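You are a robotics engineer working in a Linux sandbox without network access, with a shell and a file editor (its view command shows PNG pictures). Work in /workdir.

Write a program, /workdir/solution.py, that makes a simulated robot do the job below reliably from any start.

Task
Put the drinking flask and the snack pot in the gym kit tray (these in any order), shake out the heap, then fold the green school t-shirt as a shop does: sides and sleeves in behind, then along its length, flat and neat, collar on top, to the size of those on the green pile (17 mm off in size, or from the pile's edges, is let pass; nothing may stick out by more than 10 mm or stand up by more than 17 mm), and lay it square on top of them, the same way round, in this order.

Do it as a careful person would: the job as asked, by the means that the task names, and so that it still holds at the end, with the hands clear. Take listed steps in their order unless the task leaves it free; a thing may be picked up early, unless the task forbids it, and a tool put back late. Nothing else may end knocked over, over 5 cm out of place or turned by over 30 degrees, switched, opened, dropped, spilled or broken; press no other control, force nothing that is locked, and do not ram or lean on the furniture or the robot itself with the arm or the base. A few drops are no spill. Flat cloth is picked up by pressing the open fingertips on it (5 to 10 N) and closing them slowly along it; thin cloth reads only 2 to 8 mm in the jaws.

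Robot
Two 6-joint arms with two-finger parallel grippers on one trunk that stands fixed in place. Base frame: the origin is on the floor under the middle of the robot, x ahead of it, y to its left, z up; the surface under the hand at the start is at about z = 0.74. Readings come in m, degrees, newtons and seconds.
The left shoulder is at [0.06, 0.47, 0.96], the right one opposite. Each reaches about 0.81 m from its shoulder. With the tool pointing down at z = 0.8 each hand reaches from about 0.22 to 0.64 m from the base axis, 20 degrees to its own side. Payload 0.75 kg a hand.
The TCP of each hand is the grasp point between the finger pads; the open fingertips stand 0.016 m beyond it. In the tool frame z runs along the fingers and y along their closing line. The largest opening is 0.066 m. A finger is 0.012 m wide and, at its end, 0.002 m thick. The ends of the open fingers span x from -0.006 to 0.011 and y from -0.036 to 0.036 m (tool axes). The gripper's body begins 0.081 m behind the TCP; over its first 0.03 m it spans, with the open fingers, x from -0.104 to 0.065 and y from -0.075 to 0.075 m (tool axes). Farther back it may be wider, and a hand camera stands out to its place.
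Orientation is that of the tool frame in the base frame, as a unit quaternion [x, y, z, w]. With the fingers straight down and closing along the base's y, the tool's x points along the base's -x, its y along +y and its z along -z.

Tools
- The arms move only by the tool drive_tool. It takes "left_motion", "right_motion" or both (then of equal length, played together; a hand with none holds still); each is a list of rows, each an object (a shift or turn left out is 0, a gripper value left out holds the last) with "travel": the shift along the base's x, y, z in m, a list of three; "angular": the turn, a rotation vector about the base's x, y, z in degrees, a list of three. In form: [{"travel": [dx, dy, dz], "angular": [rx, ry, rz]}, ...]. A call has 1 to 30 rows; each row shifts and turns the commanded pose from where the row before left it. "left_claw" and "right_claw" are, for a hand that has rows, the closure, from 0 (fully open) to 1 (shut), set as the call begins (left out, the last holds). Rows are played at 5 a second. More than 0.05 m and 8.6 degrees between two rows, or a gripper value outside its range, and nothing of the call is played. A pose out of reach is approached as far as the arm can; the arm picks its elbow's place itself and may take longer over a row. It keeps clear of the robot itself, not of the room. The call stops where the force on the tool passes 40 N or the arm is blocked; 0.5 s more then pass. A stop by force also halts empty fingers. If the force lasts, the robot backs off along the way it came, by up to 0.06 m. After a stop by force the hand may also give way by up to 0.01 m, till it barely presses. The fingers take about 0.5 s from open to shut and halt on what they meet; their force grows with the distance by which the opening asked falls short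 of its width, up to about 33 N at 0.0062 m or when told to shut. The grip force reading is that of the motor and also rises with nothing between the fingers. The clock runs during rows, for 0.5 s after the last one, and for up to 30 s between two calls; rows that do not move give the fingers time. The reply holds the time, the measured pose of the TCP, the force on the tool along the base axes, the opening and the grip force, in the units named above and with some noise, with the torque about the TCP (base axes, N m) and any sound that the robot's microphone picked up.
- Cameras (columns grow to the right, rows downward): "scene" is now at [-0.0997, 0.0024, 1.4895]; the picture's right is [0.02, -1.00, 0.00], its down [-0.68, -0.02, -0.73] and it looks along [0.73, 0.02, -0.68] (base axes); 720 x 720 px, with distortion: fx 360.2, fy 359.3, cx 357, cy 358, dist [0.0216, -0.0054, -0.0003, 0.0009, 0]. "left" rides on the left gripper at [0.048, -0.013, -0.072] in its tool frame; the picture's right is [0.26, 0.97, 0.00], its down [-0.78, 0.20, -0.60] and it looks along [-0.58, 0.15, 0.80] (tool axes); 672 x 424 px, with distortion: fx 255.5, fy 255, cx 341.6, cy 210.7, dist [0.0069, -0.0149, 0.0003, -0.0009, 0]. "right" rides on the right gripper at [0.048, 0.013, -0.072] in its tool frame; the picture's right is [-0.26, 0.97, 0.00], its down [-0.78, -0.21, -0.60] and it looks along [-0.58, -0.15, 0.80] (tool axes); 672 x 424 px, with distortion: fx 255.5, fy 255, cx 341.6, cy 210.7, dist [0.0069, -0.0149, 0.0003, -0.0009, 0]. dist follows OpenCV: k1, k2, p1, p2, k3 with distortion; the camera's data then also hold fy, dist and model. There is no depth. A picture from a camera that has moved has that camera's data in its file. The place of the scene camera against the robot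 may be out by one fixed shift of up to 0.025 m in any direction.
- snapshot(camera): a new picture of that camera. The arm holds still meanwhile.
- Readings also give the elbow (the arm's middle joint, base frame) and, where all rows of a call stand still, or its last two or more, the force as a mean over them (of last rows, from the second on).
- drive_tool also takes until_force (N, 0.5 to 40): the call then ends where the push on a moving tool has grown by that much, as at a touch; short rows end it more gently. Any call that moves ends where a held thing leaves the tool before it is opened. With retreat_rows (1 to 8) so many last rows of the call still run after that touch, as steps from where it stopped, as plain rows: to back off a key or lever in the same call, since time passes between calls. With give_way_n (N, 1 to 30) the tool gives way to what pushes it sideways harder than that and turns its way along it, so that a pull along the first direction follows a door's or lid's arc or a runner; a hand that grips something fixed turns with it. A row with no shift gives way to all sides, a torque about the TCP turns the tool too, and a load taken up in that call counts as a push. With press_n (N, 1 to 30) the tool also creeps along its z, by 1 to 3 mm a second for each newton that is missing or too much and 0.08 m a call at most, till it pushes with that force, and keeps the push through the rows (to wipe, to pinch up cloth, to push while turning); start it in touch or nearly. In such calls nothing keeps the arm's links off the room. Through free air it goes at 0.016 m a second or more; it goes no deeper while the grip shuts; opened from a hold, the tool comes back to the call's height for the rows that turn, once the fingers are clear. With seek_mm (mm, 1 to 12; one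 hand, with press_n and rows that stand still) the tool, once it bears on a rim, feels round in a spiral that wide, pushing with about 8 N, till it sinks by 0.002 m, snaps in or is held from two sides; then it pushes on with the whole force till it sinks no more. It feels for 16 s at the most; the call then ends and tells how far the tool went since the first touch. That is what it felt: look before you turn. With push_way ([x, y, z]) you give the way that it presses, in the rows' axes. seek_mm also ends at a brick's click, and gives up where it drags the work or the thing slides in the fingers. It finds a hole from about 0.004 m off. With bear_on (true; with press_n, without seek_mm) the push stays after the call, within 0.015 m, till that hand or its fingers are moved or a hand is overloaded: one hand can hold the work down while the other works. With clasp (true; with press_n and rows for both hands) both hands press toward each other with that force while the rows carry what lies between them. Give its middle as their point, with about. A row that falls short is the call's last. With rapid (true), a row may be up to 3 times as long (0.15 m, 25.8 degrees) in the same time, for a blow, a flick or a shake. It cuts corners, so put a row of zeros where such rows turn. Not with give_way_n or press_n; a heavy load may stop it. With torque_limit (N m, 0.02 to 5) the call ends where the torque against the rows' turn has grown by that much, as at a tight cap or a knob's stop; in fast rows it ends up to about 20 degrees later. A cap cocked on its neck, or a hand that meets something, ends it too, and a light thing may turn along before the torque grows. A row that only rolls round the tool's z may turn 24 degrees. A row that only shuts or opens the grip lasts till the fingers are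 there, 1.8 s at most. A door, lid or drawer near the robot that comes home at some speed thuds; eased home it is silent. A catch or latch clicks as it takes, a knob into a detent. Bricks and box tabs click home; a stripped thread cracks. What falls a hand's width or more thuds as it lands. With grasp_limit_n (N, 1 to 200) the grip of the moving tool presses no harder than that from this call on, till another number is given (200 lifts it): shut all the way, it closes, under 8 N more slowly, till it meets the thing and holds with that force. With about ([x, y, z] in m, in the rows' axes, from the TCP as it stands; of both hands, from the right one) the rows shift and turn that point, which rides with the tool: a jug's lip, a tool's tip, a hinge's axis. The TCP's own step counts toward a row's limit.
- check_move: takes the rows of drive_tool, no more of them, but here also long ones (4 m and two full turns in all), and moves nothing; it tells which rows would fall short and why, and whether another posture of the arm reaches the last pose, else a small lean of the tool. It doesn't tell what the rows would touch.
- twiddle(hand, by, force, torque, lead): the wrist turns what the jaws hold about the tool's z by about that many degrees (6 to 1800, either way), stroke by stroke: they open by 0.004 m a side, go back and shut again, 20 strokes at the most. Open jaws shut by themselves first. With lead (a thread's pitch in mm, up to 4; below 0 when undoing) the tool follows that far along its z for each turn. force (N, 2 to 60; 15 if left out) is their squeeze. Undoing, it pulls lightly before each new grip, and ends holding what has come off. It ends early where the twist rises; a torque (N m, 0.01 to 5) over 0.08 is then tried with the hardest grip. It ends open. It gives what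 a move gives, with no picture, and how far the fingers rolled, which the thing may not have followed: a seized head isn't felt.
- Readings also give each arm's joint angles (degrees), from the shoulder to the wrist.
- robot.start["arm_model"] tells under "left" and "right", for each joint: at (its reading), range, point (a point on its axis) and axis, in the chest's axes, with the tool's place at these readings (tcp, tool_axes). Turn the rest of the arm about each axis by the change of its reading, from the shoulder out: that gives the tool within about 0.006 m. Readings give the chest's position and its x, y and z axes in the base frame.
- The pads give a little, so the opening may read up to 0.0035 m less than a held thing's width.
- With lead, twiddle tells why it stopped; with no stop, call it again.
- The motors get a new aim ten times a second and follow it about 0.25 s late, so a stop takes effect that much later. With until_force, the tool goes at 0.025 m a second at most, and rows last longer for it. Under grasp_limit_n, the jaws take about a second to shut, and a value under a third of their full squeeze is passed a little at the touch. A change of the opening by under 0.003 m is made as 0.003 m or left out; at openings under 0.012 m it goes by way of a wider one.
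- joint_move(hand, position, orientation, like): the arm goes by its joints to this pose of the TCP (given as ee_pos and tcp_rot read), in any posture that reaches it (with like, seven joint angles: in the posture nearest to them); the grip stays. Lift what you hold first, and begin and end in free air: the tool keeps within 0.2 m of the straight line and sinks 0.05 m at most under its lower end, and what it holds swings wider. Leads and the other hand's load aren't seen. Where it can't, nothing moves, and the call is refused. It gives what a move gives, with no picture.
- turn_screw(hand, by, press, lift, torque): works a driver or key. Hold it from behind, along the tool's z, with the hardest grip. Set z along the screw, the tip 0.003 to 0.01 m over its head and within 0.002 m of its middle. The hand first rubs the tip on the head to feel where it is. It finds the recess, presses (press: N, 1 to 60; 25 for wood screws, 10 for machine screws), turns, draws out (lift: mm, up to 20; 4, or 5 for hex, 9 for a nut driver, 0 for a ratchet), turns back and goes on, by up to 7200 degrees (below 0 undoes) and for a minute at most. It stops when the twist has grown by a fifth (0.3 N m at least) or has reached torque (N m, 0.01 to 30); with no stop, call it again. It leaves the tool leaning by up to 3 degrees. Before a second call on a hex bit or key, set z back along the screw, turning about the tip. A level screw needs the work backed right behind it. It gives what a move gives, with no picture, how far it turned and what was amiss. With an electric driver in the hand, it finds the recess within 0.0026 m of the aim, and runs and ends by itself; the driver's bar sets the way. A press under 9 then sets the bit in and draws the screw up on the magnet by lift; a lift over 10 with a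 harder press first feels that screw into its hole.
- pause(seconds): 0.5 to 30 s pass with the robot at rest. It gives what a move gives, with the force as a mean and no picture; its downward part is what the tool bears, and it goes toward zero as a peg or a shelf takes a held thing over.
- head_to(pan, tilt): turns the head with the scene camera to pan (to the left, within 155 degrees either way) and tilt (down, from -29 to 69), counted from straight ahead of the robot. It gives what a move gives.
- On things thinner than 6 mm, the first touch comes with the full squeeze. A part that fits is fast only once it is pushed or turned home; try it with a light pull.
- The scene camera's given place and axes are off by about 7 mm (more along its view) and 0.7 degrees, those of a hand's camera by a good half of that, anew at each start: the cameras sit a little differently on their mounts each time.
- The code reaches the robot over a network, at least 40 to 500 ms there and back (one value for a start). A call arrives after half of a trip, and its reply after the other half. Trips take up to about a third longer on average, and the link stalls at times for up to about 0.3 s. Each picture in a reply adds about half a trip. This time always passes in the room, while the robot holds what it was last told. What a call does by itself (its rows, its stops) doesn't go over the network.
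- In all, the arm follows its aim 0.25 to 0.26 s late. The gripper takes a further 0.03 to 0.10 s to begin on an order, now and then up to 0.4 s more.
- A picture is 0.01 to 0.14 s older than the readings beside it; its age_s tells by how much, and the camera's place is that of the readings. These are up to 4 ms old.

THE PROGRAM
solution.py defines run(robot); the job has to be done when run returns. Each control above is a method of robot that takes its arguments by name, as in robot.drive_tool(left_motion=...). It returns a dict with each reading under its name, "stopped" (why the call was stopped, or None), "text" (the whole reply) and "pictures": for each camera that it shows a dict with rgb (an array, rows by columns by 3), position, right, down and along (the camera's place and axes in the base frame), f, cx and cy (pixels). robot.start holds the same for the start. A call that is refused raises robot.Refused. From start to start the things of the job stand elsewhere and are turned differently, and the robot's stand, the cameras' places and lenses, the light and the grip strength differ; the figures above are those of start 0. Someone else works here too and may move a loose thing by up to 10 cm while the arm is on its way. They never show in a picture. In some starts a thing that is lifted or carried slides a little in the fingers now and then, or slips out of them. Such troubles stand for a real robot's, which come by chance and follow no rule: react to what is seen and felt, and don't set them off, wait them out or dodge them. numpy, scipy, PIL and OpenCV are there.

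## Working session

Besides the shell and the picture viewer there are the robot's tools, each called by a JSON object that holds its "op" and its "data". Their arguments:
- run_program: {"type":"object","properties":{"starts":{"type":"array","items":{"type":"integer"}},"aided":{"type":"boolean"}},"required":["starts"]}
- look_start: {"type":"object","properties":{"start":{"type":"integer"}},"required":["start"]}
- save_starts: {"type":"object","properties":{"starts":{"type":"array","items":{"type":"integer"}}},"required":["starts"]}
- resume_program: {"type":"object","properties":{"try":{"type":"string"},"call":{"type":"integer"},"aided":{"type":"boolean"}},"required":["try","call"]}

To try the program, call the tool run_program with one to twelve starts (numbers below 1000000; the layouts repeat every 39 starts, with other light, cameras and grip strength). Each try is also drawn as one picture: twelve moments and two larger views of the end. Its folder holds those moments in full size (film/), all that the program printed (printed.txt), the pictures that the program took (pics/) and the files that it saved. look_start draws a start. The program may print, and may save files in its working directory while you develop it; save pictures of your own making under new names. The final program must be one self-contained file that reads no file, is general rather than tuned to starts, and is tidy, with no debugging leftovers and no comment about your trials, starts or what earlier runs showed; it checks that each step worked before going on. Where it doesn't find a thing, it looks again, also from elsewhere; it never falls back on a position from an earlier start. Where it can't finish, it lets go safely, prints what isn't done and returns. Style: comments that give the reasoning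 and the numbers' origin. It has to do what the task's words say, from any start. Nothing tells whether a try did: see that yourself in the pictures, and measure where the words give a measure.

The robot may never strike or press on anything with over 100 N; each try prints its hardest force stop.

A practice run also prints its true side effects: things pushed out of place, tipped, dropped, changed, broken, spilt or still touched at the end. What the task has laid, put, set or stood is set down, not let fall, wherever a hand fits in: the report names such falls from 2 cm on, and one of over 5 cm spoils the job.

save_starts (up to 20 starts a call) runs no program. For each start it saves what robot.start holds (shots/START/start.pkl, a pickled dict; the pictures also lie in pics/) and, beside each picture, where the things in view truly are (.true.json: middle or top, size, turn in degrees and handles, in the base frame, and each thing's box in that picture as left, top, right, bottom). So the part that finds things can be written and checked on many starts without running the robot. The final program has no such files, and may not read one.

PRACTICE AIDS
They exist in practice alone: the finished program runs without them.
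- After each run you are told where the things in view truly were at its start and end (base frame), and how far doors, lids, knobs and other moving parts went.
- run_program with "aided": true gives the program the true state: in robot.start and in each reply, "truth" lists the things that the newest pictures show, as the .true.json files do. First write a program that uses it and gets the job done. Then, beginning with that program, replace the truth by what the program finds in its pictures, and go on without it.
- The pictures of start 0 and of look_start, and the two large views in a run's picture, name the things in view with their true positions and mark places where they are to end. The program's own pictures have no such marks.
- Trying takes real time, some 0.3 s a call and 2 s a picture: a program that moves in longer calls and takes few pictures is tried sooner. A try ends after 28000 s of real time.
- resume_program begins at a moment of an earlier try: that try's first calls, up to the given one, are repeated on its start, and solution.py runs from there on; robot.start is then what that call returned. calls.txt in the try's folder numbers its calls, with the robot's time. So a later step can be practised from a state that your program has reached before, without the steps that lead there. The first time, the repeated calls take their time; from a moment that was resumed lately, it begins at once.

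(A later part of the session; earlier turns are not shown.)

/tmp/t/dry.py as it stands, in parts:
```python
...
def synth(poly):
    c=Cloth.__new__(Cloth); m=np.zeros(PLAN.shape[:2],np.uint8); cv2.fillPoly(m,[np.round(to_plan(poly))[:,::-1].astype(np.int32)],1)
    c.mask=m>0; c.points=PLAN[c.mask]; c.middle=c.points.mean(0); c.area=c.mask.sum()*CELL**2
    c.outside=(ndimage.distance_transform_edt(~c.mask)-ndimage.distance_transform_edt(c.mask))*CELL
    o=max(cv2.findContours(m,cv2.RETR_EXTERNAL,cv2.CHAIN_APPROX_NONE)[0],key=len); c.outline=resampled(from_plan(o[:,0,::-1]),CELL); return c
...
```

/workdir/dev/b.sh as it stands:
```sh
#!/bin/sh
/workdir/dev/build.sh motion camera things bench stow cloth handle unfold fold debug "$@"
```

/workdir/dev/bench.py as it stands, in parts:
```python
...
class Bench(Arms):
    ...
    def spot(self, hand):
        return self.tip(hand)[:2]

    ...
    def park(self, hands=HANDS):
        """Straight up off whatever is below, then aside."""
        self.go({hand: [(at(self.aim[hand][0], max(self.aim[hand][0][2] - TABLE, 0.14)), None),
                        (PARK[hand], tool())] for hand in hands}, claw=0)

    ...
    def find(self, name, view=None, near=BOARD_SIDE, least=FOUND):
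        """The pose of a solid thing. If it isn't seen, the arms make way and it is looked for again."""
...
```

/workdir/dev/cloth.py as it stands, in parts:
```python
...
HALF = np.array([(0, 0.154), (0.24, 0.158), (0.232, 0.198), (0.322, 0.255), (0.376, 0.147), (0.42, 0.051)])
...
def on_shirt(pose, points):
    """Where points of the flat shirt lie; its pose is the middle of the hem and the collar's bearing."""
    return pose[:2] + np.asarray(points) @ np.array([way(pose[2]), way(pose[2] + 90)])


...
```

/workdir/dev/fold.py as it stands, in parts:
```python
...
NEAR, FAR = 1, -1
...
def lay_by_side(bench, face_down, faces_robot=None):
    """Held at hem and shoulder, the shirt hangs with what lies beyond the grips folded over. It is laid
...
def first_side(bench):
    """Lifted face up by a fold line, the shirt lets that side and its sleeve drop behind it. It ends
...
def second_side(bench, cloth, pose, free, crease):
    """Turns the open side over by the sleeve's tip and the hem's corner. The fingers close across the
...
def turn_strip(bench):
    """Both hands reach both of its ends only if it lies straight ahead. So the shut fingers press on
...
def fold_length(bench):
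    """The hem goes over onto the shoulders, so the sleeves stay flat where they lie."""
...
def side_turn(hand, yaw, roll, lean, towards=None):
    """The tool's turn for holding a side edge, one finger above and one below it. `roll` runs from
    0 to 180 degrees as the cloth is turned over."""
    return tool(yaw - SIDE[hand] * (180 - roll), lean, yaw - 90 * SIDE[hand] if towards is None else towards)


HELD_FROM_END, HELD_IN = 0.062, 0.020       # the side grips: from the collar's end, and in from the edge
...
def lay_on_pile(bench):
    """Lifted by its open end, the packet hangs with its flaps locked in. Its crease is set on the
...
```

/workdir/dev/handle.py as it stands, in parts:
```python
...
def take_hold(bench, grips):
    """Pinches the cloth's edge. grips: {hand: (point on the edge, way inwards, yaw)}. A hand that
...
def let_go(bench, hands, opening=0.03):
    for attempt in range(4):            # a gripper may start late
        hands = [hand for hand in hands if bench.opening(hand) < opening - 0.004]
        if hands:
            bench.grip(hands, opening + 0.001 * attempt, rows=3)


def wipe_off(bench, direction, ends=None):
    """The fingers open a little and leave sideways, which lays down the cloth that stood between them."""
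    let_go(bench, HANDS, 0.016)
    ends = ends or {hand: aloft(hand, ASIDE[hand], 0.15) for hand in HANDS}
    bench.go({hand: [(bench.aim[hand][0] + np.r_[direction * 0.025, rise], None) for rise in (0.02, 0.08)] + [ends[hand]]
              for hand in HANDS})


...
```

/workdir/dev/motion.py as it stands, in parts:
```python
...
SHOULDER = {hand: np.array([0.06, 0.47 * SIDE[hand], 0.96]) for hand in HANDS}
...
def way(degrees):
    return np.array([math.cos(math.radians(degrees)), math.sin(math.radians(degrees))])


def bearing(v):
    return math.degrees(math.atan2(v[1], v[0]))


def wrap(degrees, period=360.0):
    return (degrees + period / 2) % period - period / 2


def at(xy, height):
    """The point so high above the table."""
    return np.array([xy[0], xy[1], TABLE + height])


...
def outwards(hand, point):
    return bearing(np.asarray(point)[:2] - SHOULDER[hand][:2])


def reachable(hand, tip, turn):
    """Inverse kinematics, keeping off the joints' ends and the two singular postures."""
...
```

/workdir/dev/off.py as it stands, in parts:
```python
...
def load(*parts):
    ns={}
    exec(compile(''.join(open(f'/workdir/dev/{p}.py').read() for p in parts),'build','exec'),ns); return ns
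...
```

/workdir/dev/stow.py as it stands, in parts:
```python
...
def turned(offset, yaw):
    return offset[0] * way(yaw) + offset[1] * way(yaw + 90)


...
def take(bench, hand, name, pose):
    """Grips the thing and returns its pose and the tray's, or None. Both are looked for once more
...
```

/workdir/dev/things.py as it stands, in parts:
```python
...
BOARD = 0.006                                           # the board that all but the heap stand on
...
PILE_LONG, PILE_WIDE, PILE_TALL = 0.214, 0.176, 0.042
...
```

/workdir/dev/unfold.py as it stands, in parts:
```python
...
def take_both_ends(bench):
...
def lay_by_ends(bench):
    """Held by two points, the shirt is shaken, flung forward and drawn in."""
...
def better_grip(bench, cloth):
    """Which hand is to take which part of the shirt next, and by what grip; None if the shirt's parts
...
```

```bash
cd /workdir/dev; cat unfold.py fold.py
```

```text
# ----------------------------------------------------------------------------------------------
# Shaking out the heap
# ----------------------------------------------------------------------------------------------
PACKET_WIDE, PACKET_LONG = 0.186, 0.224     # the shirts on the pile, as the head measures them
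FOLD_LINE = 0.100       # where to pinch for a side fold; the crease comes to lie some 7 mm farther in


def draw_out(bench):
    """The left hand lifts the shirt, shakes it and draws it across the table. What trails is the
    point farthest from the grip, so a corner of the hem or the end of a sleeve."""
    start, end = np.array([0.43, -0.04]), np.array([0.31, 0.39])

    def over(share, height):
        return aloft("left", start + (end - start) * share, height)

    hang(bench, {"left": [over(0.25, 0.56)]}, shakes=2)
    carry(bench, {"left": [over(0, 0.54), over(0.08, 0.42), over(0.55, 0.17), over(1, 0.025)]})


def take_both_ends(bench):
    cloth = see_shirt(bench, 0.012)
    # On its far side the heap's outline is that of its top, with bare table at the seeming place.
    corners = [point for point in cloth.corners(0.03)[0] if cloth.inwards(point)[0] > -0.6]
    tips = sorted(corners, key=lambda point: -np.linalg.norm(point - cloth.middle)) + [cloth.nearest(SHOULDER["left"][:2])]
    for attempt in range(3):
        tips = [point for point in tips if in_reach("left", point)]
        if not tips:
            raise Trouble("the shirt is out of reach")
        log('ONE', np.round(tips[0], 3))  #dbg
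        take_hold(bench, {"left": tip_grip(cloth, tips[0])})
        draw_out(bench)
        cloth = see_shirt(bench)
        tips = cloth.tips(bench.spot("left"))
        lengths = np.linalg.norm(tips - bench.spot("left"), axis=1)
        log('strip', np.round(tips[:3], 3).tolist(), np.round(lengths[:3], 3))  #dbg
        # A strip much shorter than the shirt's diagonal, 0.52 m, hangs from its middle or is doubled.
        ends = [point for point in tips[lengths > max(lengths[0] - 0.04, 0.36)] if in_reach("right", point)]
        if ends:
            return take_hold(bench, {"right": tip_grip(cloth, ends[0])})
        let_go(bench, ["left"])
    raise Trouble("the heap does not come apart")


def lay_by_ends(bench):
    """Held by two points, the shirt is shaken, flung forward and drawn in."""
    ys = {"right": -0.15, "left": bench.span() + 0.01 - 0.15}
    hang(bench, abreast(ys, [(0.42, 0.46)]), shakes=2)
    paths = abreast(ys, [(0.58, 0.40), (0.55, 0.30), (0.48, 0.17), (0.38, 0.08), (NEAR_EDGE + 0.01, 0.02)])
    paths["left"][-1][0][:2] += (0.035, -0.02)      # slack, or it would spring away when one hand lets go
    spread(bench, paths)


def better_grip(bench, cloth):
    """Which hand is to take which part of the shirt next, and by what grip; None if the shirt's parts
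    can't be told. The aim is the right hand on a corner of the hem, the left on the shoulder above it."""
    left, right = bench.spot("left"), bench.spot("right")
    pose, misfit = cloth.pose_beyond(left, right)
    log('found', round(misfit, 4), np.round(pose, 3), np.round(in_shirt(pose, [left, right]), 3).tolist())  #dbg
    if misfit > 0.009:
        return None
    left_side, right_side = np.copysign(1, in_shirt(pose, [left, right])[:, 1])
    if np.linalg.norm(in_shirt(pose, right) - CORNERS["hem", right_side][0]) < 0.07:
        wishes = [("left", "shoulder", right_side), ("left", "sleeve", -right_side)]
    else:
        wishes = [("right", "hem", -left_side), ("left", "sleeve", -right_side),
                  ("right", "sleeve", -left_side), ("right", "hem", left_side)]
    for hand, part, side in wishes:
        if part == "shoulder":
            tip = on_shirt(pose, (0.40, FOLD_LINE * side))
            point, inwards = cloth.nearest(tip), unit(right - tip)
        else:
            tip, inner = on_shirt(pose, CORNERS[part, side])
            point, inwards = cloth.corner_near(tip, inner), unit(inner - tip)
        if (point is not None and np.linalg.norm(point - tip) < 0.035 and in_reach(hand, point)
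                and beside(point, right, unit(left - right)) > 0.1):
            return hand, part, (point, inwards, bearing(inwards))
    return None


def shake_out(bench):
    """Lays the shirt down and changes one grip for a better one, till it is held along one side."""
    take_both_ends(bench)
    longest_held = "left"
    for attempt in range(6):
        lay_by_ends(bench)
        cloth = see_shirt(bench)
        choice = better_grip(bench, cloth)
        if choice is None:
            other = HANDS[1 - HANDS.index(longest_held)]
            tips = [point for point in cloth.tips((0.0, bench.spot(other)[1])) if in_reach(longest_held, point)
                    and np.linalg.norm(point - bench.spot(other)) > 0.26 and point[0] > 0.36]
            if not tips:
                break
            choice = longest_held, "tip", tip_grip(cloth, tips[0])
        hand, part, grip = choice
        log('NEXT', hand, part, np.round(grip[0], 3))  #dbg
        let_go(bench, [hand])
        take_hold(bench, {hand: grip})
        if part == "shoulder":
            return
        longest_held = HANDS[1 - HANDS.index(hand)]
    raise Trouble("the shirt does not fall open")


# ----------------------------------------------------------------------------------------------
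# Folding
# ----------------------------------------------------------------------------------------------
# The shirt lies across the table, collar to the left. NEAR and FAR are its two sides as signs.
NEAR, FAR = 1, -1
SLIDE = 3               # newtons: enough to take the cloth along, which slides on the table as a whole


def print_faces_robot(bench):
    view, left, right = bench.look(), bench.tip("left"), bench.tip("right")
    share, drop = np.meshgrid(np.linspace(0.2, 0.8, 50), np.linspace(0.0, 0.25, 70))
    sheet = right + (left - right) * share[..., None] - UP * drop[..., None]
    sun = view.sample(likeness(view, bench.balance, (35, 85), 0.3, 20), sheet) > 0.5
    log('sun cells', sun.sum())  #dbg
    return sun.sum() > 25       # the whole of the printed sun fills some 300 of these cells


def lay_by_side(bench, face_down, faces_robot=None):
    """Held at hem and shoulder, the shirt hangs with what lies beyond the grips folded over. It is laid
    towards the robot or away, whichever gives the wanted face. Returns the side that lies open."""
    ys = {"right": -0.085, "left": bench.span() + 0.012 - 0.085}
    swing = 90 - bearing(bench.spot("left") - bench.spot("right"))      # the fingers turn with the fold
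    out = {hand: outwards(hand, (0.45, ys[hand])) for hand in HANDS}
    yaws = {hand: out[hand] + np.clip(wrap(yaw_of(bench.wish[hand]) + swing - out[hand]), -100, 100) for hand in HANDS}
    hang(bench, abreast(ys, [(0.42, 0.46)], yaws), shakes=1)
    if faces_robot is None:
        faces_robot = print_faces_robot(bench)
    if faces_robot == face_down:
        free, stations = FAR, [(0.63, 0.42), (0.61, 0.32), (0.52, 0.18), (0.40, 0.07), (0.285, 0.01)]
    else:
        free, stations = NEAR, [(0.26, 0.42), (0.28, 0.32), (0.37, 0.18), (0.49, 0.07), (0.605, 0.01)]
    paths = abreast(ys, stations, yaws)
    for hand in HANDS:
        paths[hand][-1][0][1] -= SIDE[hand] * 0.005
    spread(bench, paths)
    return free


def first_side(bench):
    """Lifted face up by a fold line, the shirt lets that side and its sleeve drop behind it. It ends
    face down with them on top. Returns its picture, its pose, its open side and where the crease is."""
    face_down, faces_robot = False, None
    for attempt in range(6):
        free = lay_by_side(bench, face_down, faces_robot)
        hem, yaw = bench.spot("right"), bearing(bench.spot("left") - bench.spot("right"))
        wipe_off(bench, np.array([free, 0.0]))
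        cloth, edge = see_shirt(bench), EDGE[EDGE[:, 1] * free > 0.03 - FOLD_LINE]
        pose = cloth.fit(np.r_[hem + turned((-0.015, FOLD_LINE * free), yaw), yaw], edge)
        astray = np.mean(np.abs(cloth.gaps(on_shirt(pose, edge))) > 0.012)
        crease = (cloth.sides(pose, np.linspace(0.03, 0.36, 7)) * -free).max(1)
        log('FLAT', face_down, free, np.round(pose, 3), 'astray', round(astray, 2), 'crease', np.round(crease, 3), 'sun', len(cloth.sun))  #dbg
        if astray > 0.45:
            raise Trouble("the shirt does not lie flat")
        if face_down and astray < 0.2 and np.abs(crease - PACKET_WIDE / 2).max() < 0.02:
            return cloth, pose, free, np.median(crease)
        grips = {}
        for hand, end, sense in (("right", 0.0, 1), ("left", 0.40, -1)):
            inwards = way(pose[2]) * sense
            line = on_shirt(pose, (end, FOLD_LINE * free)) + np.arange(-0.03, 0.04, 0.001)[:, None] * inwards
            grips[hand] = (line[np.argmax(cloth.gaps(line) < 0)], inwards, bearing(inwards))
        take_hold(bench, grips)
        faces_robot = face_down == (free == NEAR)
        face_down = not face_down
    raise Trouble("the first side does not fold")


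def second_side(bench, cloth, pose, free, crease):
    """Turns the open side over by the sleeve's tip and the hem's corner. The fingers close across the
    fold, so that the cloth has only to bend at their ends, not to twist."""
    out, grips = way(pose[2] + 90) * free, {}
    for hand, part in (("left", "sleeve"), ("right", "hem")):
        tip, inner = on_shirt(pose, CORNERS[part, free])
        corner = cloth.corner_near(tip, inner)
        if corner is None:
            raise Trouble(f"the {part} is not where it should be")
        log('SIDE2', np.round(in_shirt(pose, corner), 3))  #dbg
        grips[hand] = (corner, unit(inner - tip), pose[2])
    take_hold(bench, grips)
    paths = {}
    for hand in HANDS:
        # What comes over ends at the point where the inner finger came down.
        start = bench.spot(hand)
        beyond = (start - pose[:2]) @ out - (PACKET_WIDE - crease)
        reach = beyond - PINCH / 2
        paths[hand] = [(at(start - out * (beyond + reach) * share, rise * reach + above), None) for share, rise, above in
                       ((0.15, 0.45, 0.025), (0.5, 0.75, 0.025), (0.85, 0.4, 0.016), (1, 0, 0.012))]
    carry(bench, paths, speed=0.13, rows=[2, 3, 3, 2])
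    bench.look()  #dbg
    wipe_off(bench, -out, {hand: (PARK[hand], tool(-30 * SIDE[hand])) for hand in HANDS})


def see_strip(bench, yaw):
    cloth = see_shirt(bench, 0.008)
    pose, length, widths = cloth.oblong(yaw)
    log('STRIP', np.round(pose, 3), round(length, 3), np.round(widths, 3))  #dbg
    if abs(length - 0.42) > 0.03 or np.abs(widths - PACKET_WIDE).max() > 0.03:
        raise Trouble("the sides are not folded in neatly")
    return cloth, pose, length


def turn_strip(bench):
    """Both hands reach both of its ends only if it lies straight ahead. So the shut fingers press on
    it and slide it round, till the collar is at the table's near edge."""
    _, pose, length = see_strip(bench, 90)
    start, end = on_shirt(pose, (length / 2, 0)), np.array([0.235 + length / 2, 0.0])

    def hands_at(share, heights):
        yaw = pose[2] + (180 - pose[2]) * share
        # On the way its corners stay clear of the platform and of the board.
        x = max(start[0] + (end[0] - start[0]) * share, 0.235 + np.abs(way(yaw)) @ (length / 2, PACKET_WIDE / 2))
        middle = np.array([x, end[1] + (start[1] - end[1]) * math.cos(share * math.pi / 2)])
        spots = {hand: middle + way(yaw) * 0.125 * SIDE[hand] for hand in HANDS}
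        return {hand: (at(spots[hand], heights[hand]), tool(yaw - 135 - 50 * SIDE[hand], 10, outwards(hand, spots[hand])))
                for hand in HANDS}

    above, low = (hands_at(0, dict.fromkeys(HANDS, height)) for height in (0.1, 0.04))
    bench.go({hand: [above[hand], low[hand]] for hand in HANDS}, claw=1)
    bench.move({hand: [(at(low[hand][0], 0.014) - bench.lag(hand), None)] for hand in HANDS}, speed=0.06)
    bench.press(HANDS, SLIDE, rows=4)
    steps = [hands_at(share, {hand: bench.aim[hand][0][2] - TABLE for hand in HANDS}) for share in np.arange(1, 7) / 6]
    bench.go({hand: [step[hand] for step in steps] for hand in HANDS}, speed=0.09, press_n=SLIDE, push_way=[0, 0, -1])
    bench.go({hand: [(bench.aim[hand][0] + UP * 0.09, None), (at((0.40, 0.22 * SIDE[hand]), 0.15), tool(-50 * SIDE[hand], 15))]
              for hand in HANDS})


def fold_length(bench):
    """The hem goes over onto the shoulders, so the sleeves stay flat where they lie."""
    cloth, pose, length = see_strip(bench, 0)
    sides = cloth.sides(pose, [length - 0.03])[0]
    along, aside = in_shirt(pose, cloth.points).T
    grips = {}
    for hand, side in zip(("right", "left"), sides):
        line = side - 0.02 * SIDE[hand]
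        grips[hand] = (on_shirt(pose, (along[np.abs(aside - line) < 0.008].max(), line)), -way(pose[2]), pose[2] + 90)
    take_hold(bench, grips)
    # The crease takes up 14 mm of the length. Drawn out a little first, the strip leaves room at the
    # platform for the next grip.
    drawn = 0.03
    reach = length + 0.014 - PACKET_LONG - 0.014 - (INSET + PINCH / 2)
    end = drawn + PACKET_LONG - reach
    paths = {}
    for hand in HANDS:
        start, line = in_shirt(pose, bench.spot(hand))
        line -= sides.mean()
        turns = [None] + [tool(pose[2] - SIDE[hand] * yaw, lean) for yaw, lean in ((65, 40), (80, 32), (95, 26), (105, 24), (110, 24))]
        stations = [(start + drawn, 0.025)] + [(end + reach * ahead, reach * rise + 0.022) for ahead, rise in
                                              ((1.7, 0.55), (1.1, 0.78), (0.5, 0.58), (0.15, 0.24), (0, 0))]
        paths[hand] = [(at(on_shirt(pose, (ahead, line + sides.mean() * ahead / length)), height), turn)
                       for (ahead, height), turn in zip(stations, turns)]
    carry(bench, {hand: path[:3] for hand, path in paths.items()}, speed=0.14); bench.look()  #dbg
    paths = {hand: path[3:] for hand, path in paths.items()}  #dbg
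    carry(bench, paths, speed=0.14)
    bench.look()  #dbg
    wipe_off(bench, -way(pose[2]), {hand: (at((0.33, 0.19 * SIDE[hand]), 0.13), side_turn(hand, 0, 0, 15)) for hand in HANDS})


def side_turn(hand, yaw, roll, lean, towards=None):
    """The tool's turn for holding a side edge, one finger above and one below it. `roll` runs from
    0 to 180 degrees as the cloth is turned over."""
    return tool(yaw - SIDE[hand] * (180 - roll), lean, yaw - 90 * SIDE[hand] if towards is None else towards)


HELD_FROM_END, HELD_IN = 0.062, 0.020       # the side grips: from the collar's end, and in from the edge


def take_packet(bench):
    """The hands take the face-down packet by its sides, where they get both hem and shoulders."""
    cloth = see_shirt(bench, 0.012)
    pose, length, widths = cloth.oblong(0)
    log('PACKET', np.round(pose, 3), round(length, 3), np.round(widths, 3))  #dbg
    if abs(length - PACKET_LONG) > 0.03 or np.abs(widths - PACKET_WIDE).max() > 0.03:
        raise Trouble("the length is not folded neatly")
    sides = dict(zip(("right", "left"), cloth.sides(pose, [HELD_FROM_END])[0]))
    poses = {hand: (on_shirt(pose, (HELD_FROM_END, sides[hand] - HELD_IN * SIDE[hand])), side_turn(hand, pose[2], 0, 12))
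             for hand in HANDS}
    if len(pinch(bench, poses, 0.06, floor=0.008)) < 2:
        raise Trouble("the fingers get no hold of the folded shirt")
    bench.picture("left"); bench.picture("right"); bench.look()  #dbg
    return pose, length


def lay_on_pile(bench):
    """Lifted by its open end, the packet hangs with its flaps locked in. Its crease is set on the
    pile's near edge and the collar laid down away from the robot, which turns it face up."""
    pose, length = take_packet(bench)
    hanging, half = length - HELD_FROM_END, bench.span() / 2
    start = np.r_[(bench.spot("left") + bench.spot("right")) / 2, pose[2]]

    def hands_at(frame, ahead, height, roll, lean):
        spots = {hand: on_shirt(frame, (ahead, half * SIDE[hand])) for hand in HANDS}
        # The left arm is nearly at its full length over the pile, and must point the way it reaches.
        towards = {"right": None, "left": outwards("left", spots["left"]) if frame is not start else None}
        return {hand: (at(spots[hand], height), side_turn(hand, frame[2], roll, lean, towards[hand])) for hand in HANDS}

    def follow(steps, speed):
        carry(bench, {hand: [step[hand] for step in steps] for hand in HANDS}, speed=speed)

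    over = PILE_TALL + BOARD + hanging + 0.045
    follow([hands_at(start, 0.01, 0.06, 25, 30), hands_at(start, 0.07, 0.14, 60, 45), hands_at(start, 0.07, over, 90, 50)], 0.13)
    seen, fit = locate(bench.look(), bench.balance, "pile", bench.pile, 0.13)
    if fit > FOUND and np.linalg.norm(seen[:2] - bench.pile[:2]) > 0.012:
        bench.pile = seen
    crease = np.r_[on_shirt(bench.pile, (-length / 2, 0)), bench.pile[2]]

    def arc(frame, angle, slack=0.0, lean=58):
        ahead, rise = way(angle) * (hanging - 0.01 - slack)
        return hands_at(frame, 0.01 + ahead, PILE_TALL + BOARD + 0.01 + rise, 180 - angle, lean)

    # Where the left hand falls short, the packet is laid a little askew and let go a little higher.
    for ease in np.arange(0, 3, 0.1):
        askew, angle = crease + (0, 0.004 * min(ease, 1), 3 * ease), 8 + 8 * min(ease, 1)
        leans = [lean for lean in range(52, 68) if reachable("left", *arc(askew, angle, 0, lean)["left"])]
        if leans:
            break
    else:
        raise Trouble("the pile is out of the left hand's reach")
    log('EASE', round(ease, 1), leans, 'pile', np.round(bench.pile, 3), 'half', round(half, 3))  #dbg
    follow([hands_at(askew, 0.01, over, 90, 55)], 0.14)
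    bench.look()  #dbg
    follow([arc(askew, 90, 0.012), arc(askew, 65, 0.012), arc(askew, 40, 0.010)], 0.1)
    bench.look()  #dbg
    follow([arc(askew, angle + 8, 0.005, leans[-1]), arc(askew, angle, 0, leans[-1])], 0.07)
    bench.look(); bench.picture("left"); bench.picture("right")  #dbg
    for hand in HANDS:
        if hand == "right":
            carry(bench, {hand: [arc(crease, 8)[hand]]}, speed=0.04)
        let_go(bench, [hand], 0.028)
        back = bench.aim[hand][0] - bench.turn(hand).apply(UP) * (0.06, 0.06, 0.04)
        bench.go({hand: [(back, None), (back + UP * 0.05, None)]}, speed=0.12)
        bench.look()  #dbg
    bench.go({"left": [(at((0.38, -0.02), 0.12), tool(-90, 35))], "right": [(PARK["right"] + (0, -0.13, 0), tool(0))]}, claw=0)
    bench.look(); bench.picture("left")  #dbg


def fold_shirt(bench):
    bench.pile = bench.find("pile", near=((0.38, -0.31), 0.13))
    pickle.dump(bench.pile, open('pile.pkl', 'wb'))  #dbg
    shake_out(bench)
    second_side(bench, *first_side(bench))
    turn_strip(bench)
    fold_length(bench)
    lay_on_pile(bench)
```

```bash
cd /workdir/dev; cat things.py; cat /tmp/t/dry.py; cat lg.sh; cat build.sh; cat /tmp/t/all.py; cat /tmp/t/tv.py; cat sheet.py
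```

```text
# ----------------------------------------------------------------------------------------------
# Finding the solid things
# ----------------------------------------------------------------------------------------------
TABLE_X, TABLE_Y = (0.215, 0.90), (-0.45, 0.52)      # the part of the table top that the head sees
BOARD = 0.006                                           # the board that all but the heap stand on
POT_LONG, POT_WIDE, POT_TALL = 0.064, 0.050, 0.033
FLASK_WIDE, FLASK_TALL, FLASK_BLUE = 0.043, 0.103, 0.068   # blue up to its white cap
TRAY_LONG, TRAY_WIDE, TRAY_TALL, TRAY_FLOOR = 0.150, 0.130, 0.030, 0.004
PILE_LONG, PILE_WIDE, PILE_TALL = 0.214, 0.176, 0.042


def ramp(values, low, high):
    return np.clip((values - low) / (high - low), 0, 1)


def colours(view, balance):
    """Hue (degrees), saturation and brightness, after the table's grey has been made neutral."""
    rgb = cv2.GaussianBlur(view.rgb.astype(np.float32), (0, 0), 0.6) * np.float32(balance.mean() / balance)
    return np.moveaxis(cv2.cvtColor(rgb + 3, cv2.COLOR_RGB2HSV), -1, 0)


def table_grey(view):
    """The median colour of the pale, bare table."""
    x, y = np.meshgrid(np.linspace(0.25, 0.85, 40), np.linspace(-0.12, 0.48, 40))
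    rgb = view.sample(view.rgb, np.stack([x, y, np.full_like(x, TABLE)], -1)).reshape(-1, 3).astype(float)
    bare = rgb.min(1) > np.maximum(0.7 * rgb.max(1), 50)
    return np.median(rgb[bare] if bare.any() else rgb, axis=0)


def likeness(view, balance, hues, least_saturation, least_chroma):
    """From 0 to 1, how well each pixel fits this colour."""
    hue, saturation, brightness = colours(view, balance)
    hue = hue - 10 * ramp(brightness, 220, 255)     # overexposed, the warm colours turn yellower
    off = np.abs(wrap(hue - sum(hues) / 2)) - (hues[1] - hues[0]) / 2
    return (ramp(-off, -4, 4) * ramp(saturation, least_saturation - 0.08, least_saturation + 0.08)
            * ramp(saturation * brightness, least_chroma * 0.8, least_chroma * 1.2)).astype(np.float32)


# Hues, least saturation and least chroma, each about halfway between the thing and the board.
BLUE, ORANGE, YELLOW = ((198, 250), 0.42, 15), ((-5, 25), 0.25, 66), ((28, 70), 0.25, 70)
GREEN = ((105, 180), 0.25, 3)


def box(long, wide, low, high, radius=0.0):
    return np.array([[*(np.sign(way(angle)) * (long / 2 - radius, wide / 2 - radius) + way(angle) * radius), z]
                     for angle in range(15, 360, 30) for z in (low, high)])


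def placed(shape, pose):
    """The points of a shape at the pose (x, y, yaw in degrees), standing on the board."""
    return Rotation.from_euler("z", pose[2], degrees=True).apply(shape) + at(pose, BOARD)


ROUND = np.array([way(angle) * FLASK_WIDE / 2 for angle in range(0, 360, 20)])
SHAPES = {
    "pot": (ORANGE, box(POT_LONG, POT_WIDE, POT_TALL - 0.006, POT_TALL)),
    "flask": (BLUE, np.array([[*rim, z] for rim in ROUND for z in (0, FLASK_BLUE)])),
    "lying flask": (BLUE, np.array([[x, rim[0], rim[1] + FLASK_WIDE / 2] for rim in ROUND
                                    for x in (-FLASK_BLUE / 2, FLASK_BLUE / 2)])),
    "tray": (YELLOW, box(TRAY_LONG, TRAY_WIDE, 0, TRAY_TALL, 0.015)),
    "pile": (GREEN, np.array([[x, y * side, z] for side in (1, -1) for z in (0.012, PILE_TALL - 0.002)
                              for x, y in ((0.102, 0.05), (0.085, 0.088), (-0.092, 0.084), (-0.105, 0.04))])),
}


def outline_fit(view, like, shape, pose, margin):
    """The colour's step across the shape's outline, `margin` pixels to either side, from 0 to 1."""
    hull = cv2.convexHull(view.pixel(placed(shape, pose)).astype(np.float32))[:, 0].astype(float)
    edges = np.roll(hull, -1, 0) - hull
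    lengths = np.linalg.norm(edges, axis=1) + 1e-9
    normals = np.c_[edges[:, 1], -edges[:, 0]] / lengths[:, None]
    spots = hull[:, None] + edges[:, None] * ((np.arange(16) + 0.5) / 16)[:, None]
    offsets = np.array([-1, -0.5, 0.5, 1])
    points = spots + normals[:, None] * offsets[:, None, None, None] * margin
    seen = ndimage.map_coordinates(like, [points[..., 1], points[..., 0]], order=1).mean(2)
    return -np.sign(offsets) @ seen @ lengths / lengths.sum() / 2


def locate(view, balance, name, near, within):
    """The best pose (x, y, yaw) of the named thing around `near`, and how well it fits."""
    colour, shape = SHAPES[name]
    like = likeness(view, balance, *colour)
    cell = 0.004
    x, y = np.meshgrid(np.arange(*TABLE_X, cell), np.arange(*TABLE_Y, cell), indexing="ij")
    plan = view.sample(like, np.stack([x, y, np.full_like(x, TABLE + BOARD + shape[:, 2].mean())], -1))
    # Patches of the thing's size that are full of its colour, with little of it around.
    size = max(int(np.ptp(shape[:, 1]) / cell), 3)
    fill = ndimage.uniform_filter(plan, size) - 0.5 * ndimage.uniform_filter(plan, 2 * size)
    fill[np.hypot(x - near[0], y - near[1]) > within] = -1
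    peaks = np.argwhere(fill == ndimage.maximum_filter(fill, size // 2))
    spots = [(x[i, j], y[i, j]) for i, j in sorted(peaks, key=lambda peak: -fill[tuple(peak)])[:3]]
    per_metre = view.focal[0] / np.linalg.norm(at(spots[0], 0) - view.place)
    yaws = (0,) if name == "flask" else range(-75, 91, 15)
    poses = [np.array([spot[0] + ahead, spot[1], yaw])
             for spot in spots for yaw in yaws for ahead in (-0.012, 0, 0.012)]
    for margin in (0.012, 0.004):
        def misfit(pose):
            return -outline_fit(view, like, shape, pose, margin * per_metre)
        fits = [optimize.minimize(misfit, pose, method="Nelder-Mead", options={
            "initial_simplex": np.vstack([pose, pose + np.diag([margin / 2, margin / 2, 4])]),
            "xatol": 0.05, "fatol": 3e-4, "maxfev": 120}) for pose in sorted(poses, key=misfit)[:4]]
        poses = [fit.x for fit in fits]
    best = min(fits, key=lambda fit: fit.fun)
    return np.array([*best.x[:2], wrap(best.x[2], 180)]), -best.fun
import sys; sys.path[:0]=['/workdir/dev','/workdir']; sys.dont_write_bytecode=True
import solution,fake,cam,pickle
from solution import *
solution._LOG=open('/tmp/t/dry.log','w')
def cal(s): s.balance=table_grey(s.look()); s.hand_balance=table_grey(View(s.picture('right')))
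solution.Bench.calibrate=cal
F=fake.Fake(); b=Bench(F); b.calibrate(); b.park()
def synth(poly):
    c=Cloth.__new__(Cloth); m=np.zeros(PLAN.shape[:2],np.uint8); cv2.fillPoly(m,[np.round(to_plan(poly))[:,::-1].astype(np.int32)],1)
    c.mask=m>0; c.points=PLAN[c.mask]; c.middle=c.points.mean(0); c.area=c.mask.sum()*CELL**2
    c.outside=(ndimage.distance_transform_edt(~c.mask)-ndimage.distance_transform_edt(c.mask))*CELL
    o=max(cv2.findContours(m,cv2.RETR_EXTERNAL,cv2.CHAIN_APPROX_NONE)[0],key=len); c.outline=resampled(from_plan(o[:,0,::-1]),CELL); return c
def S(poly): return lambda h=0: synth(poly)
#!/bin/sh
# lg.sh run start [from] [width] : compact log
sed -n "/${3:-.}/,\$p" /workdir/runs/$1_start$2/log.txt | sed 's/^\[ *[0-9]*|/[/; s/  */ /g; s/\[ /[/g; s/ \]/]/g; s/\([^0-9]\)0\./\1./g; s/_scene.png.* open/ open/' | cut -c1-${4:-150}
#!/bin/sh
# usage: build.sh part part ...
cd /workdir; : > solution.py
for p in "$@"; do cat dev/$p.py >> solution.py; done
python3 -m py_compile solution.py && rm -rf __pycache__
"""all.py RUN START [from_no] [to_no] [cols]: every picture of a run, scene ones cropped"""
import sys,re,os; sys.path.insert(0,'/workdir/dev')
from off import *
d=rundir(sys.argv[1],sys.argv[2]); a=[int(x) for x in sys.argv[3:]]+[0,9999,4][len(sys.argv)-3:]
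ims=[];L=[]
for f in re.findall(r'pic (\d+_\w+.png)',open(d+'/log.txt').read()):
    if not a[0]<=int(f[:3])<=a[1]: continue
    im=Image.open(d+'/pics/'+f)
    ims.append((im.crop((160,270,580,535)) if 'scene' in f else im).resize((400,252),Image.LANCZOS)); L.append(f[:5])
mont(ims,a[2],'/tmp/o.png',L)
"""tv.py RUN START n1,n2,.. [cols] [x0 x1 y0 y1 px h] : top views with truth marks"""
import sys; sys.path.insert(0,'/workdir/dev')
from off import *
ns=load('motion','camera')
d=rundir(sys.argv[1],sys.argv[2]); fix=cal(d)[0]; P=pickle.load(open(d+'/pics.pkl','rb'))
S=[p for p in P if 'scene' in p['file']]
a=[float(x) for x in sys.argv[5:]] or [.19,.72,-.3,.34,.0012,.005]
ims=[];L=[]
for n in sys.argv[3].split(','):
    p=S[int(n)] if n[0]=='-' else [p for p in S if int(p['file'][:3])==int(n)][0]
    v=ns['View'](picture(f"{d}/pics/{p['file']}"),fix)
    im,dr,to=plan(ns,v,x=a[:2],y=a[2:4],px=a[4],h=a[5])
    for t in p['truth'] or []:
        if t['name']=='green school t-shirt':
            for k,c in enumerate(t['own_corners']+[t['neck']]):
                u,w=to(c); dr.ellipse((u-2,w-2,u+2,w+2),outline=(255,255,255)); dr.text((u+4,w),'HHSSN'[k]+'%d'%round((c[2]-.74)*1000),fill=(255,255,255))
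            L.append('%s top %.3f open %.2f'%(p['file'][:3],t['top_z'],t['lies_open'])); break
    else: L.append(p['file'][:3])
    ims.append(im)
mont(ims,int(sys.argv[4]) if len(sys.argv)>4 else 2,'/tmp/p.png',L)
"""sheet.py RUN start[,start..] fromRegex [cols] : montage of the scene pictures logged after the regex"""
import sys,re; sys.path.insert(0,'/workdir/dev')
from off import *
run=sys.argv[1]; ims=[];L=[]; cols=int(sys.argv[4]) if len(sys.argv)>4 else 5
for s in sys.argv[2].split(','):
    d=rundir(run,s); t=open(d+'/log.txt').read(); m=re.search(sys.argv[3],t); t=t[m.start():] if m else ''
    fs=re.findall(r'pic (\d+_scene.png)',t)
    for f in fs:
        ims.append(Image.open(d+'/pics/'+f).crop((110,190,590,505)).resize((320,210),Image.LANCZOS)); L.append(f'{s} {f[:3]}')
    while len(ims)%cols: ims.append(Image.new('RGB',(320,210))); L.append('')
mont(ims,cols,'/tmp/o.png',L)
```

View /workdir/start0/pics/000_scene.png

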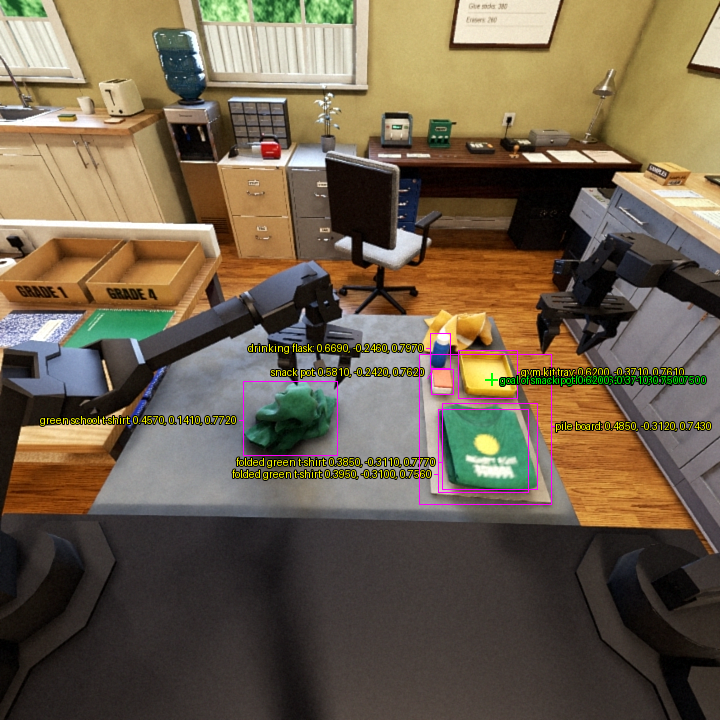

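```bash
cd /workdir/dev; cat fake.py; ./b.sh m1; cd /tmp/t; cat > d1.py <<'E'
exec(open('/tmp/t/dry.py').read())
import traceback
def tr(name,f):
    try: r=f(); print('ok',name); return r
    except Exception as e: print('FAIL',name); traceback.print_exc()
def shirt(pose,half=None):
    P=np.vstack([HALF,(0.40,0),HALF[::-1]*(1,-1)]); return on_shirt(np.array(pose,float),P)
def setsee(poly):
    def f(bench,height=0): c=synth(poly); c.sun=np.zeros((0,2)); return c
    solution.see_shirt=f
b.pile=np.array([0.38,-0.31,2.0])
def rect(pose,L,W): return on_shirt(np.array(pose,float),[(0,-W/2),(L,-W/2),(L,W/2),(0,W/2)])
for cx in (0.38,0.51):
    b.park(); setsee(rect((cx,-0.10,90),0.42,0.186)); tr('turn_strip %s'%cx,lambda:turn_strip(b))
    setsee(rect((0.235,0,0),0.42,0.186)); tr('fold_length',lambda:fold_length(b))
    setsee(rect((0.26,0,0),0.224,0.186))
    for p in ((0.38,-0.31,2.0),(0.392,-0.332,-2),(0.367,-0.295,6),(0.392,-0.332,6)):
        b.pile=np.array(p); solution.locate=lambda *a:(b.pile,0.9)
        tr('lay %s'%(p,),lambda:lay_on_pile(b)); b.park()
E
python3 d1.py 2>&1 | tail -60; grep EASE /tmp/t/dry.log
```

```text
"""kinematic stand-in, to catch refusals and reach errors before spending simulator time"""
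import numpy as np, pickle
from scipy.spatial.transform import Rotation as Ro
class Fake:
    class Refused(Exception): pass
    def __init__(s,start=0,pic=None):
        s.start=pickle.load(open(f'/workdir/shots/{start}/start.pkl','rb')); s.r=dict(s.start); s.pic=pic; s.n=0
    def _r(s): s.r=dict(s.r); s.r['text']=''; s.n+=1; return s.r
    def head_to(s,**k): return s._r()
    def pause(s,**k): return s._r()
    def snapshot(s,camera): return dict(pictures={camera:s.pic or s.start['pictures'][camera]})
    def drive_tool(s,**k):
        f=3 if k.get('rapid') else 1; s.r=dict(s.r)
        for h in ('left','right'):
            if h+'_motion' not in k: continue
            m=k[h+'_motion']; assert 1<=len(m)<=30
            p=np.array(s.r[h+'_ee_pos']); R=Ro.from_quat(s.r[h+'_tcp_rot'])
            for row in m:
                assert np.linalg.norm(row['travel'])<=0.05*f and np.linalg.norm(row['angular'])<=8.6*f,row
                p=p+row['travel']; R=Ro.from_rotvec(row['angular'],degrees=True)*R
            s.r[h+'_ee_pos']=list(p); s.r[h+'_tcp_rot']=list(R.as_quat())
            if h+'_claw' in k: s.r[h+'_width']=max(0.066*(1-k[h+'_claw']),0.003)
        s.r['clock']+=len(m)*0.2+0.8
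        return s._r()
Traceback (most recent call last):
  File "/tmp/t/d1.py", line 4, in tr
    try: r=f(); print('ok',name); return r
           ~^^
  File "/tmp/t/d1.py", line 19, in <lambda>
    tr('lay %s'%(p,),lambda:lay_on_pile(b)); b.park()
                            ~~~~~~~~~~~^^^
  File "/workdir/solution.py", line 1220, in lay_on_pile
    raise Trouble("the pile is out of the left hand's reach")
solution.Trouble: the pile is out of the left hand's reach
Traceback (most recent call last):
  File "/tmp/t/d1.py", line 4, in tr
    try: r=f(); print('ok',name); return r
           ~^^
  File "/tmp/t/d1.py", line 19, in <lambda>
    tr('lay %s'%(p,),lambda:lay_on_pile(b)); b.park()
                            ~~~~~~~~~~~^^^
  File "/workdir/solution.py", line 1220, in lay_on_pile
    raise Trouble("the pile is out of the left hand's reach")
solution.Trouble: the pile is out of the left hand's reach
Traceback (most recent call last):
  File "/tmp/t/d1.py", line 4, in tr
    try: r=f(); print('ok',name); return r
           ~^^
  File "/tmp/t/d1.py", line 19, in <lambda>
    tr('lay %s'%(p,),lambda:lay_on_pile(b)); b.park()
                            ~~~~~~~~~~~^^^
  File "/workdir/solution.py", line 1220, in lay_on_pile
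    raise Trouble("the pile is out of the left hand's reach")
solution.Trouble: the pile is out of the left hand's reach
Traceback (most recent call last):
  File "/tmp/t/d1.py", line 4, in tr
    try: r=f(); print('ok',name); return r
           ~^^
  File "/tmp/t/d1.py", line 19, in <lambda>
    tr('lay %s'%(p,),lambda:lay_on_pile(b)); b.park()
                            ~~~~~~~~~~~^^^
  File "/workdir/solution.py", line 1220, in lay_on_pile
    raise Trouble("the pile is out of the left hand's reach")
solution.Trouble: the pile is out of the left hand's reach
ok turn_strip 0.38
ok fold_length
ok lay (0.38, -0.31, 2.0)
FAIL lay (0.392, -0.332, -2)
ok lay (0.367, -0.295, 6)
FAIL lay (0.392, -0.332, 6)
ok turn_strip 0.51
ok fold_length
ok lay (0.38, -0.31, 2.0)
FAIL lay (0.392, -0.332, -2)
ok lay (0.367, -0.295, 6)
FAIL lay (0.392, -0.332, 6)
EASE 1.6 [60] pile [ 0.38 -0.31  2.  ] half 0.073
EASE 0.0 [58] pile [ 0.367 -0.295  6.   ] half 0.073
EASE 1.6 [60] pile [ 0.38 -0.31  2.  ] half 0.073
EASE 0.0 [58] pile [ 0.367 -0.295  6.   ] half 0.073
```

```bash
cd /tmp/t; ls /workdir/shots | tr '\n' ' '; cat > d2.py <<'E'
exec(open('/tmp/t/dry.py').read())
import json,glob
for s in range(39):
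    f=glob.glob(f'/workdir/shots/{s}/pics/*scene.true.json')
    if not f: continue
    T=json.load(open(f[0])); T=T if isinstance(T,list) else T.get('things',T)
    P=[t for t in T if t['name']=='folded green t-shirt']; t=max(P,key=lambda t:t['centre'][2])
    if s==0: print(t)
    pile=np.r_[t['centre'][:2],wrap(t['yaw'] if 'yaw' in t else t.get('turn',0),90)]
    length=0.224; hanging=length-HELD_FROM_END; half=0.073
    crease=np.r_[on_shirt(pile,(-length/2,0)),pile[2]]
    def left(frame,angle,lean):
        ahead,rise=way(angle)*(hanging-0.01); sp=on_shirt(frame,(0.01+ahead,half))
        return at(sp,PILE_TALL+BOARD+0.01+rise), side_turn('left',frame[2],180-angle,lean,outwards('left',sp))
    for ease in np.arange(0,6,0.1):
        askew, angle = crease + (0, 0.004 * min(ease, 1), 3 * ease), 8 + 8 * min(ease, 1)
        leans=[l for l in range(45,80) if reachable('left',*left(askew,angle,l))]
        if leans: break
    print(s,np.round(pile,3),'need %.3f'%np.linalg.norm(left(crease,8,58)[0][:2]-SHOULDER['left'][:2]),'ease %.1f'%ease,leans)
E
python3 d2.py
```

```text
0 1 10 11 12 13 14 15 16 17 18 19 2 20 21 22 23 24 25 26 27 28 29 3 30 31 32 33 34 35 36 37 38 4 5 6 7 8 9 {'name': 'folded green t-shirt', 'centre': [0.385, -0.311, 0.777], 'size': [0.189, 0.229, 0.021], 'yaw': -92.0, 'tilt': 0, 'foot_top_z': [0.767, 0.788], 'box': [442, 403, 537, 489]}
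0 [ 0.385 -0.311 -2.   ] need 0.803 ease 2.5 [60]
1 [ 0.389 -0.305  0.   ] need 0.797 ease 1.9 [60]
2 [ 0.368 -0.325  1.   ] need 0.804 ease 2.7 [60]
3 [ 0.37  -0.325  2.   ] need 0.803 ease 2.6 [60]
4 [ 0.373 -0.312  6.   ] need 0.788 ease 1.0 [60]
5 [ 0.37  -0.305  1.   ] need 0.787 ease 0.9 [60]
6 [ 0.392 -0.32   1.   ] need 0.810 ease 3.4 [60]
7 [ 0.378 -0.295  0.   ] need 0.783 ease 0.7 [59]
8 [ 0.379 -0.311  5.   ] need 0.791 ease 1.3 [60]
9 [ 0.372 -0.317  4.   ] need 0.795 ease 1.7 [60]
10 [ 0.381 -0.325  3.   ] need 0.807 ease 3.0 [60]Traceback (most recent call last):
  File "/tmp/t/d2.py", line 7, in <module>
    P=[t for t in T if t['name']=='folded green t-shirt']; t=max(P,key=lambda t:t['centre'][2])
                                                             ~~~^^^^^^^^^^^^^^^^^^^^^^^^^^^^^^^
ValueError: max() iterable argument is empty
```

```bash
cd /workdir/dev; sed -i 's/for ease in np.arange(0, 3, 0.1):/for ease in np.arange(0, 5, 0.1):/' fold.py; ./b.sh m1; cd /tmp/t; cat > d3.py <<'E'
exec(open('/tmp/t/dry.py').read())
import traceback
def tr(name,f):
    try: r=f(); print('ok',name); return r
    except Exception as e: print('FAIL',name); traceback.print_exc()
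def shirt(pose):
    P=np.vstack([HALF,(0.40,0),HALF[::-1]*(1,-1)]); return on_shirt(np.array(pose,float),P)
def setsee(*polys):
    L=list(polys)
    def f(bench,height=0):
        c=synth(L.pop(0) if len(L)>1 else L[0]); c.sun=np.zeros((0,2)); return c
    solution.see_shirt=f
b.pile=np.array([0.38,-0.31,2.0])
tr('stow',lambda:take(b,'right','pot',b.find('pot')))
b.park()
heap=np.array([0.45,0.14])+np.array([way(a)*(0.1+0.03*(a%90==0)) for a in range(0,360,15)])
strip=np.array([(0.31,0.39),(0.40,0.2),(0.40,-0.05),(0.36,-0.09),(0.30,0.1)])
setsee(heap,strip); tr('ends',lambda:take_both_ends(b))
tr('lay',lambda:lay_by_ends(b))
# diagonal: right on hem corner, left on the opposite sleeve
L,R=b.spot('left'),b.spot('right'); print(L,R)
pair=np.array([(0.31,-0.24),(0.012,0.142)]); yaw=bearing(L-R)-bearing(pair[0]-pair[1]); pose=np.r_[(L+R)/2-turned(pair.mean(0),yaw),yaw]; print(pose)
P=shirt(pose); P[:,0]=np.maximum(P[:,0],0.25); c=synth(P); print(tr('better',lambda:better_grip(b,c)))
ch=better_grip(b,c)
if ch: let_go(b,[ch[0]]); tr('take',lambda:take_hold(b,{ch[0]:ch[2]}))
for fr in (True,False):
  for fd in (True,False):
    b.park(); take_hold(b,{'right':(np.array([0.30,-0.09]),way(90),90),'left':(np.array([0.30,0.31]),way(-90),-90)})
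    print(tr('side',lambda:lay_by_side(b,fd,fr))); tr('wipe',lambda:wipe_off(b,np.array([1.,0])))
for free,cx in ((NEAR,0.505),(FAR,0.385)):
    pose=np.array([cx,-0.10,90.]); Q=np.vstack([HALF,(0.40,0),HALF[::-1]*(1,-1)]); Q[:,1]=np.maximum(Q[:,1]*free,-0.093)*free
    c=synth(on_shirt(pose,Q)); b.park(); tr('second',lambda:second_side(b,c,pose,free,0.093))
    P=shirt(pose); P=P
setsee(on_shirt(np.array([0.385,-0.10,90.]),Q)); b.park(); take_hold(b,{'right':(np.array([0.30,-0.09]),way(90),90),'left':(np.array([0.30,0.31]),way(-90),-90)})
tr('first',lambda:first_side(b))
E
python3 d3.py 2>&1 | tail -60; grep -a 'FLAT' /tmp/t/dry.log
```

```text
ok stow
ok ends
ok lay
[0.295      0.30670809] [ 0.26 -0.15]
[ 3.63501319e-01 -6.63033900e-02  1.37659721e+02]
ok better
None
ok side
-1
ok wipe
ok side
1
ok wipe
ok side
1
ok wipe
ok side
-1
ok wipe
ok second
ok second
ok first
FLAT False -1 [ 0.386 -0.1   89.88 ] astray 0.0 crease [0.095 0.095 0.095 0.095 0.095 0.095 0.096] sun 0
FLAT True -1 [ 0.386 -0.1   89.88 ] astray 0.0 crease [0.095 0.095 0.095 0.095 0.095 0.095 0.096] sun 0
```

{"op": "run_program", "data": {"starts": [44,46], "aided": true}}

```text
start 44: the program ran to its end; ended at 16 s after 13 calls; force stops 0; side effects: none; picture: runs/024_start44/film.png
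truly, at the start (base frame, m): drinking flask middle [0.65, -0.225, 0.797], turned -90.0 degrees; gym tray top [0.608, -0.352, 0.75], turned -90.0 degrees; snack pot middle [0.562, -0.225, 0.762], turned -90.0 degrees; green school t-shirt middle [0.457, 0.141, 0.772], its own corners (two of the hem, then the upper outer ends) [[0.536, 0.145, 0.741], [0.464, 0.137, 0.741], [0.408, 0.239, 0.741], [0.512, 0.064, 0.741]], the middle of its top edge [0.373, 0.163, 0.745], 21% lying open; folded green t-shirt middle [0.37, -0.305, 0.777], turned -89.0 degrees; folded green t-shirt middle [0.38, -0.301, 0.756], turned -91.0 degrees; pile board middle [0.47, -0.3, 0.743], turned -90.0 degrees
truly, at the end (base frame, m): drinking flask middle [0.65, -0.225, 0.797], turned -90.0 degrees; gym tray top [0.608, -0.352, 0.75], turned -90.0 degrees; snack pot middle [0.562, -0.225, 0.762], turned -90.0 degrees; green school t-shirt middle [0.457, 0.141, 0.772], its own corners (two of the hem, then the upper outer ends) [[0.536, 0.145, 0.741], [0.464, 0.137, 0.741], [0.408, 0.239, 0.741], [0.512, 0.064, 0.741]], the middle of its top edge [0.373, 0.163, 0.745], 21% lying open; folded green t-shirt middle [0.37, -0.305, 0.777], turned -89.0 degrees; folded green t-shirt middle [0.38, -0.301, 0.756], turned -91.0 degrees; pile board middle [0.47, -0.3, 0.743], turned -90.0 degrees
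ERR Trouble('the pot is not to be seen')

start 46: the program ran to its end; ended at 120 s after 68 calls; force stops 0; side effects: none; picture: runs/024_start46/film.png
truly, at the start (base frame, m): drinking flask middle [0.66, -0.222, 0.797], turned -91.0 degrees; gym tray top [0.615, -0.348, 0.75], turned -91.0 degrees; snack pot middle [0.572, -0.22, 0.762], turned -91.0 degrees; green school t-shirt middle [0.46, 0.163, 0.774], its own corners (two of the hem, then the upper outer ends) [[0.467, 0.207, 0.741], [0.487, 0.157, 0.742], [0.469, 0.047, 0.741], [0.402, 0.203, 0.741]], the middle of its top edge [0.459, 0.133, 0.796], 18% lying open; folded green t-shirt middle [0.378, -0.295, 0.777], turned -90.0 degrees; folded green t-shirt middle [0.388, -0.293, 0.756], turned -93.0 degrees; pile board middle [0.478, -0.293, 0.743], turned -91.0 degrees; gym kit tray middle [0.615, -0.348, 0.761], turned -91.0 degrees
truly, at the end (base frame, m): drinking flask middle [0.647, -0.32, 0.801], turned -91.0 degrees; gym tray top [0.614, -0.348, 0.75], turned -91.0 degrees; snack pot middle [0.596, -0.354, 0.766], turned -89.0 degrees; green school t-shirt middle [0.364, 0.136, 0.753], its own corners (two of the hem, then the upper outer ends) [[0.384, 0.15, 0.763], [0.293, -0.091, 0.764], [0.409, 0.195, 0.767], [0.463, 0.164, 0.741]], the middle of its top edge [0.379, 0.288, 0.742], 37% lying open; folded green t-shirt middle [0.378, -0.295, 0.777], turned -90.0 degrees; folded green t-shirt middle [0.388, -0.293, 0.756], turned -93.0 degrees; pile board middle [0.478, -0.293, 0.743], turned -91.0 degrees; gym kit tray middle [0.614, -0.348, 0.761], turned -91.0 degrees
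ERR Trouble('the shirt does not lie flat')
```

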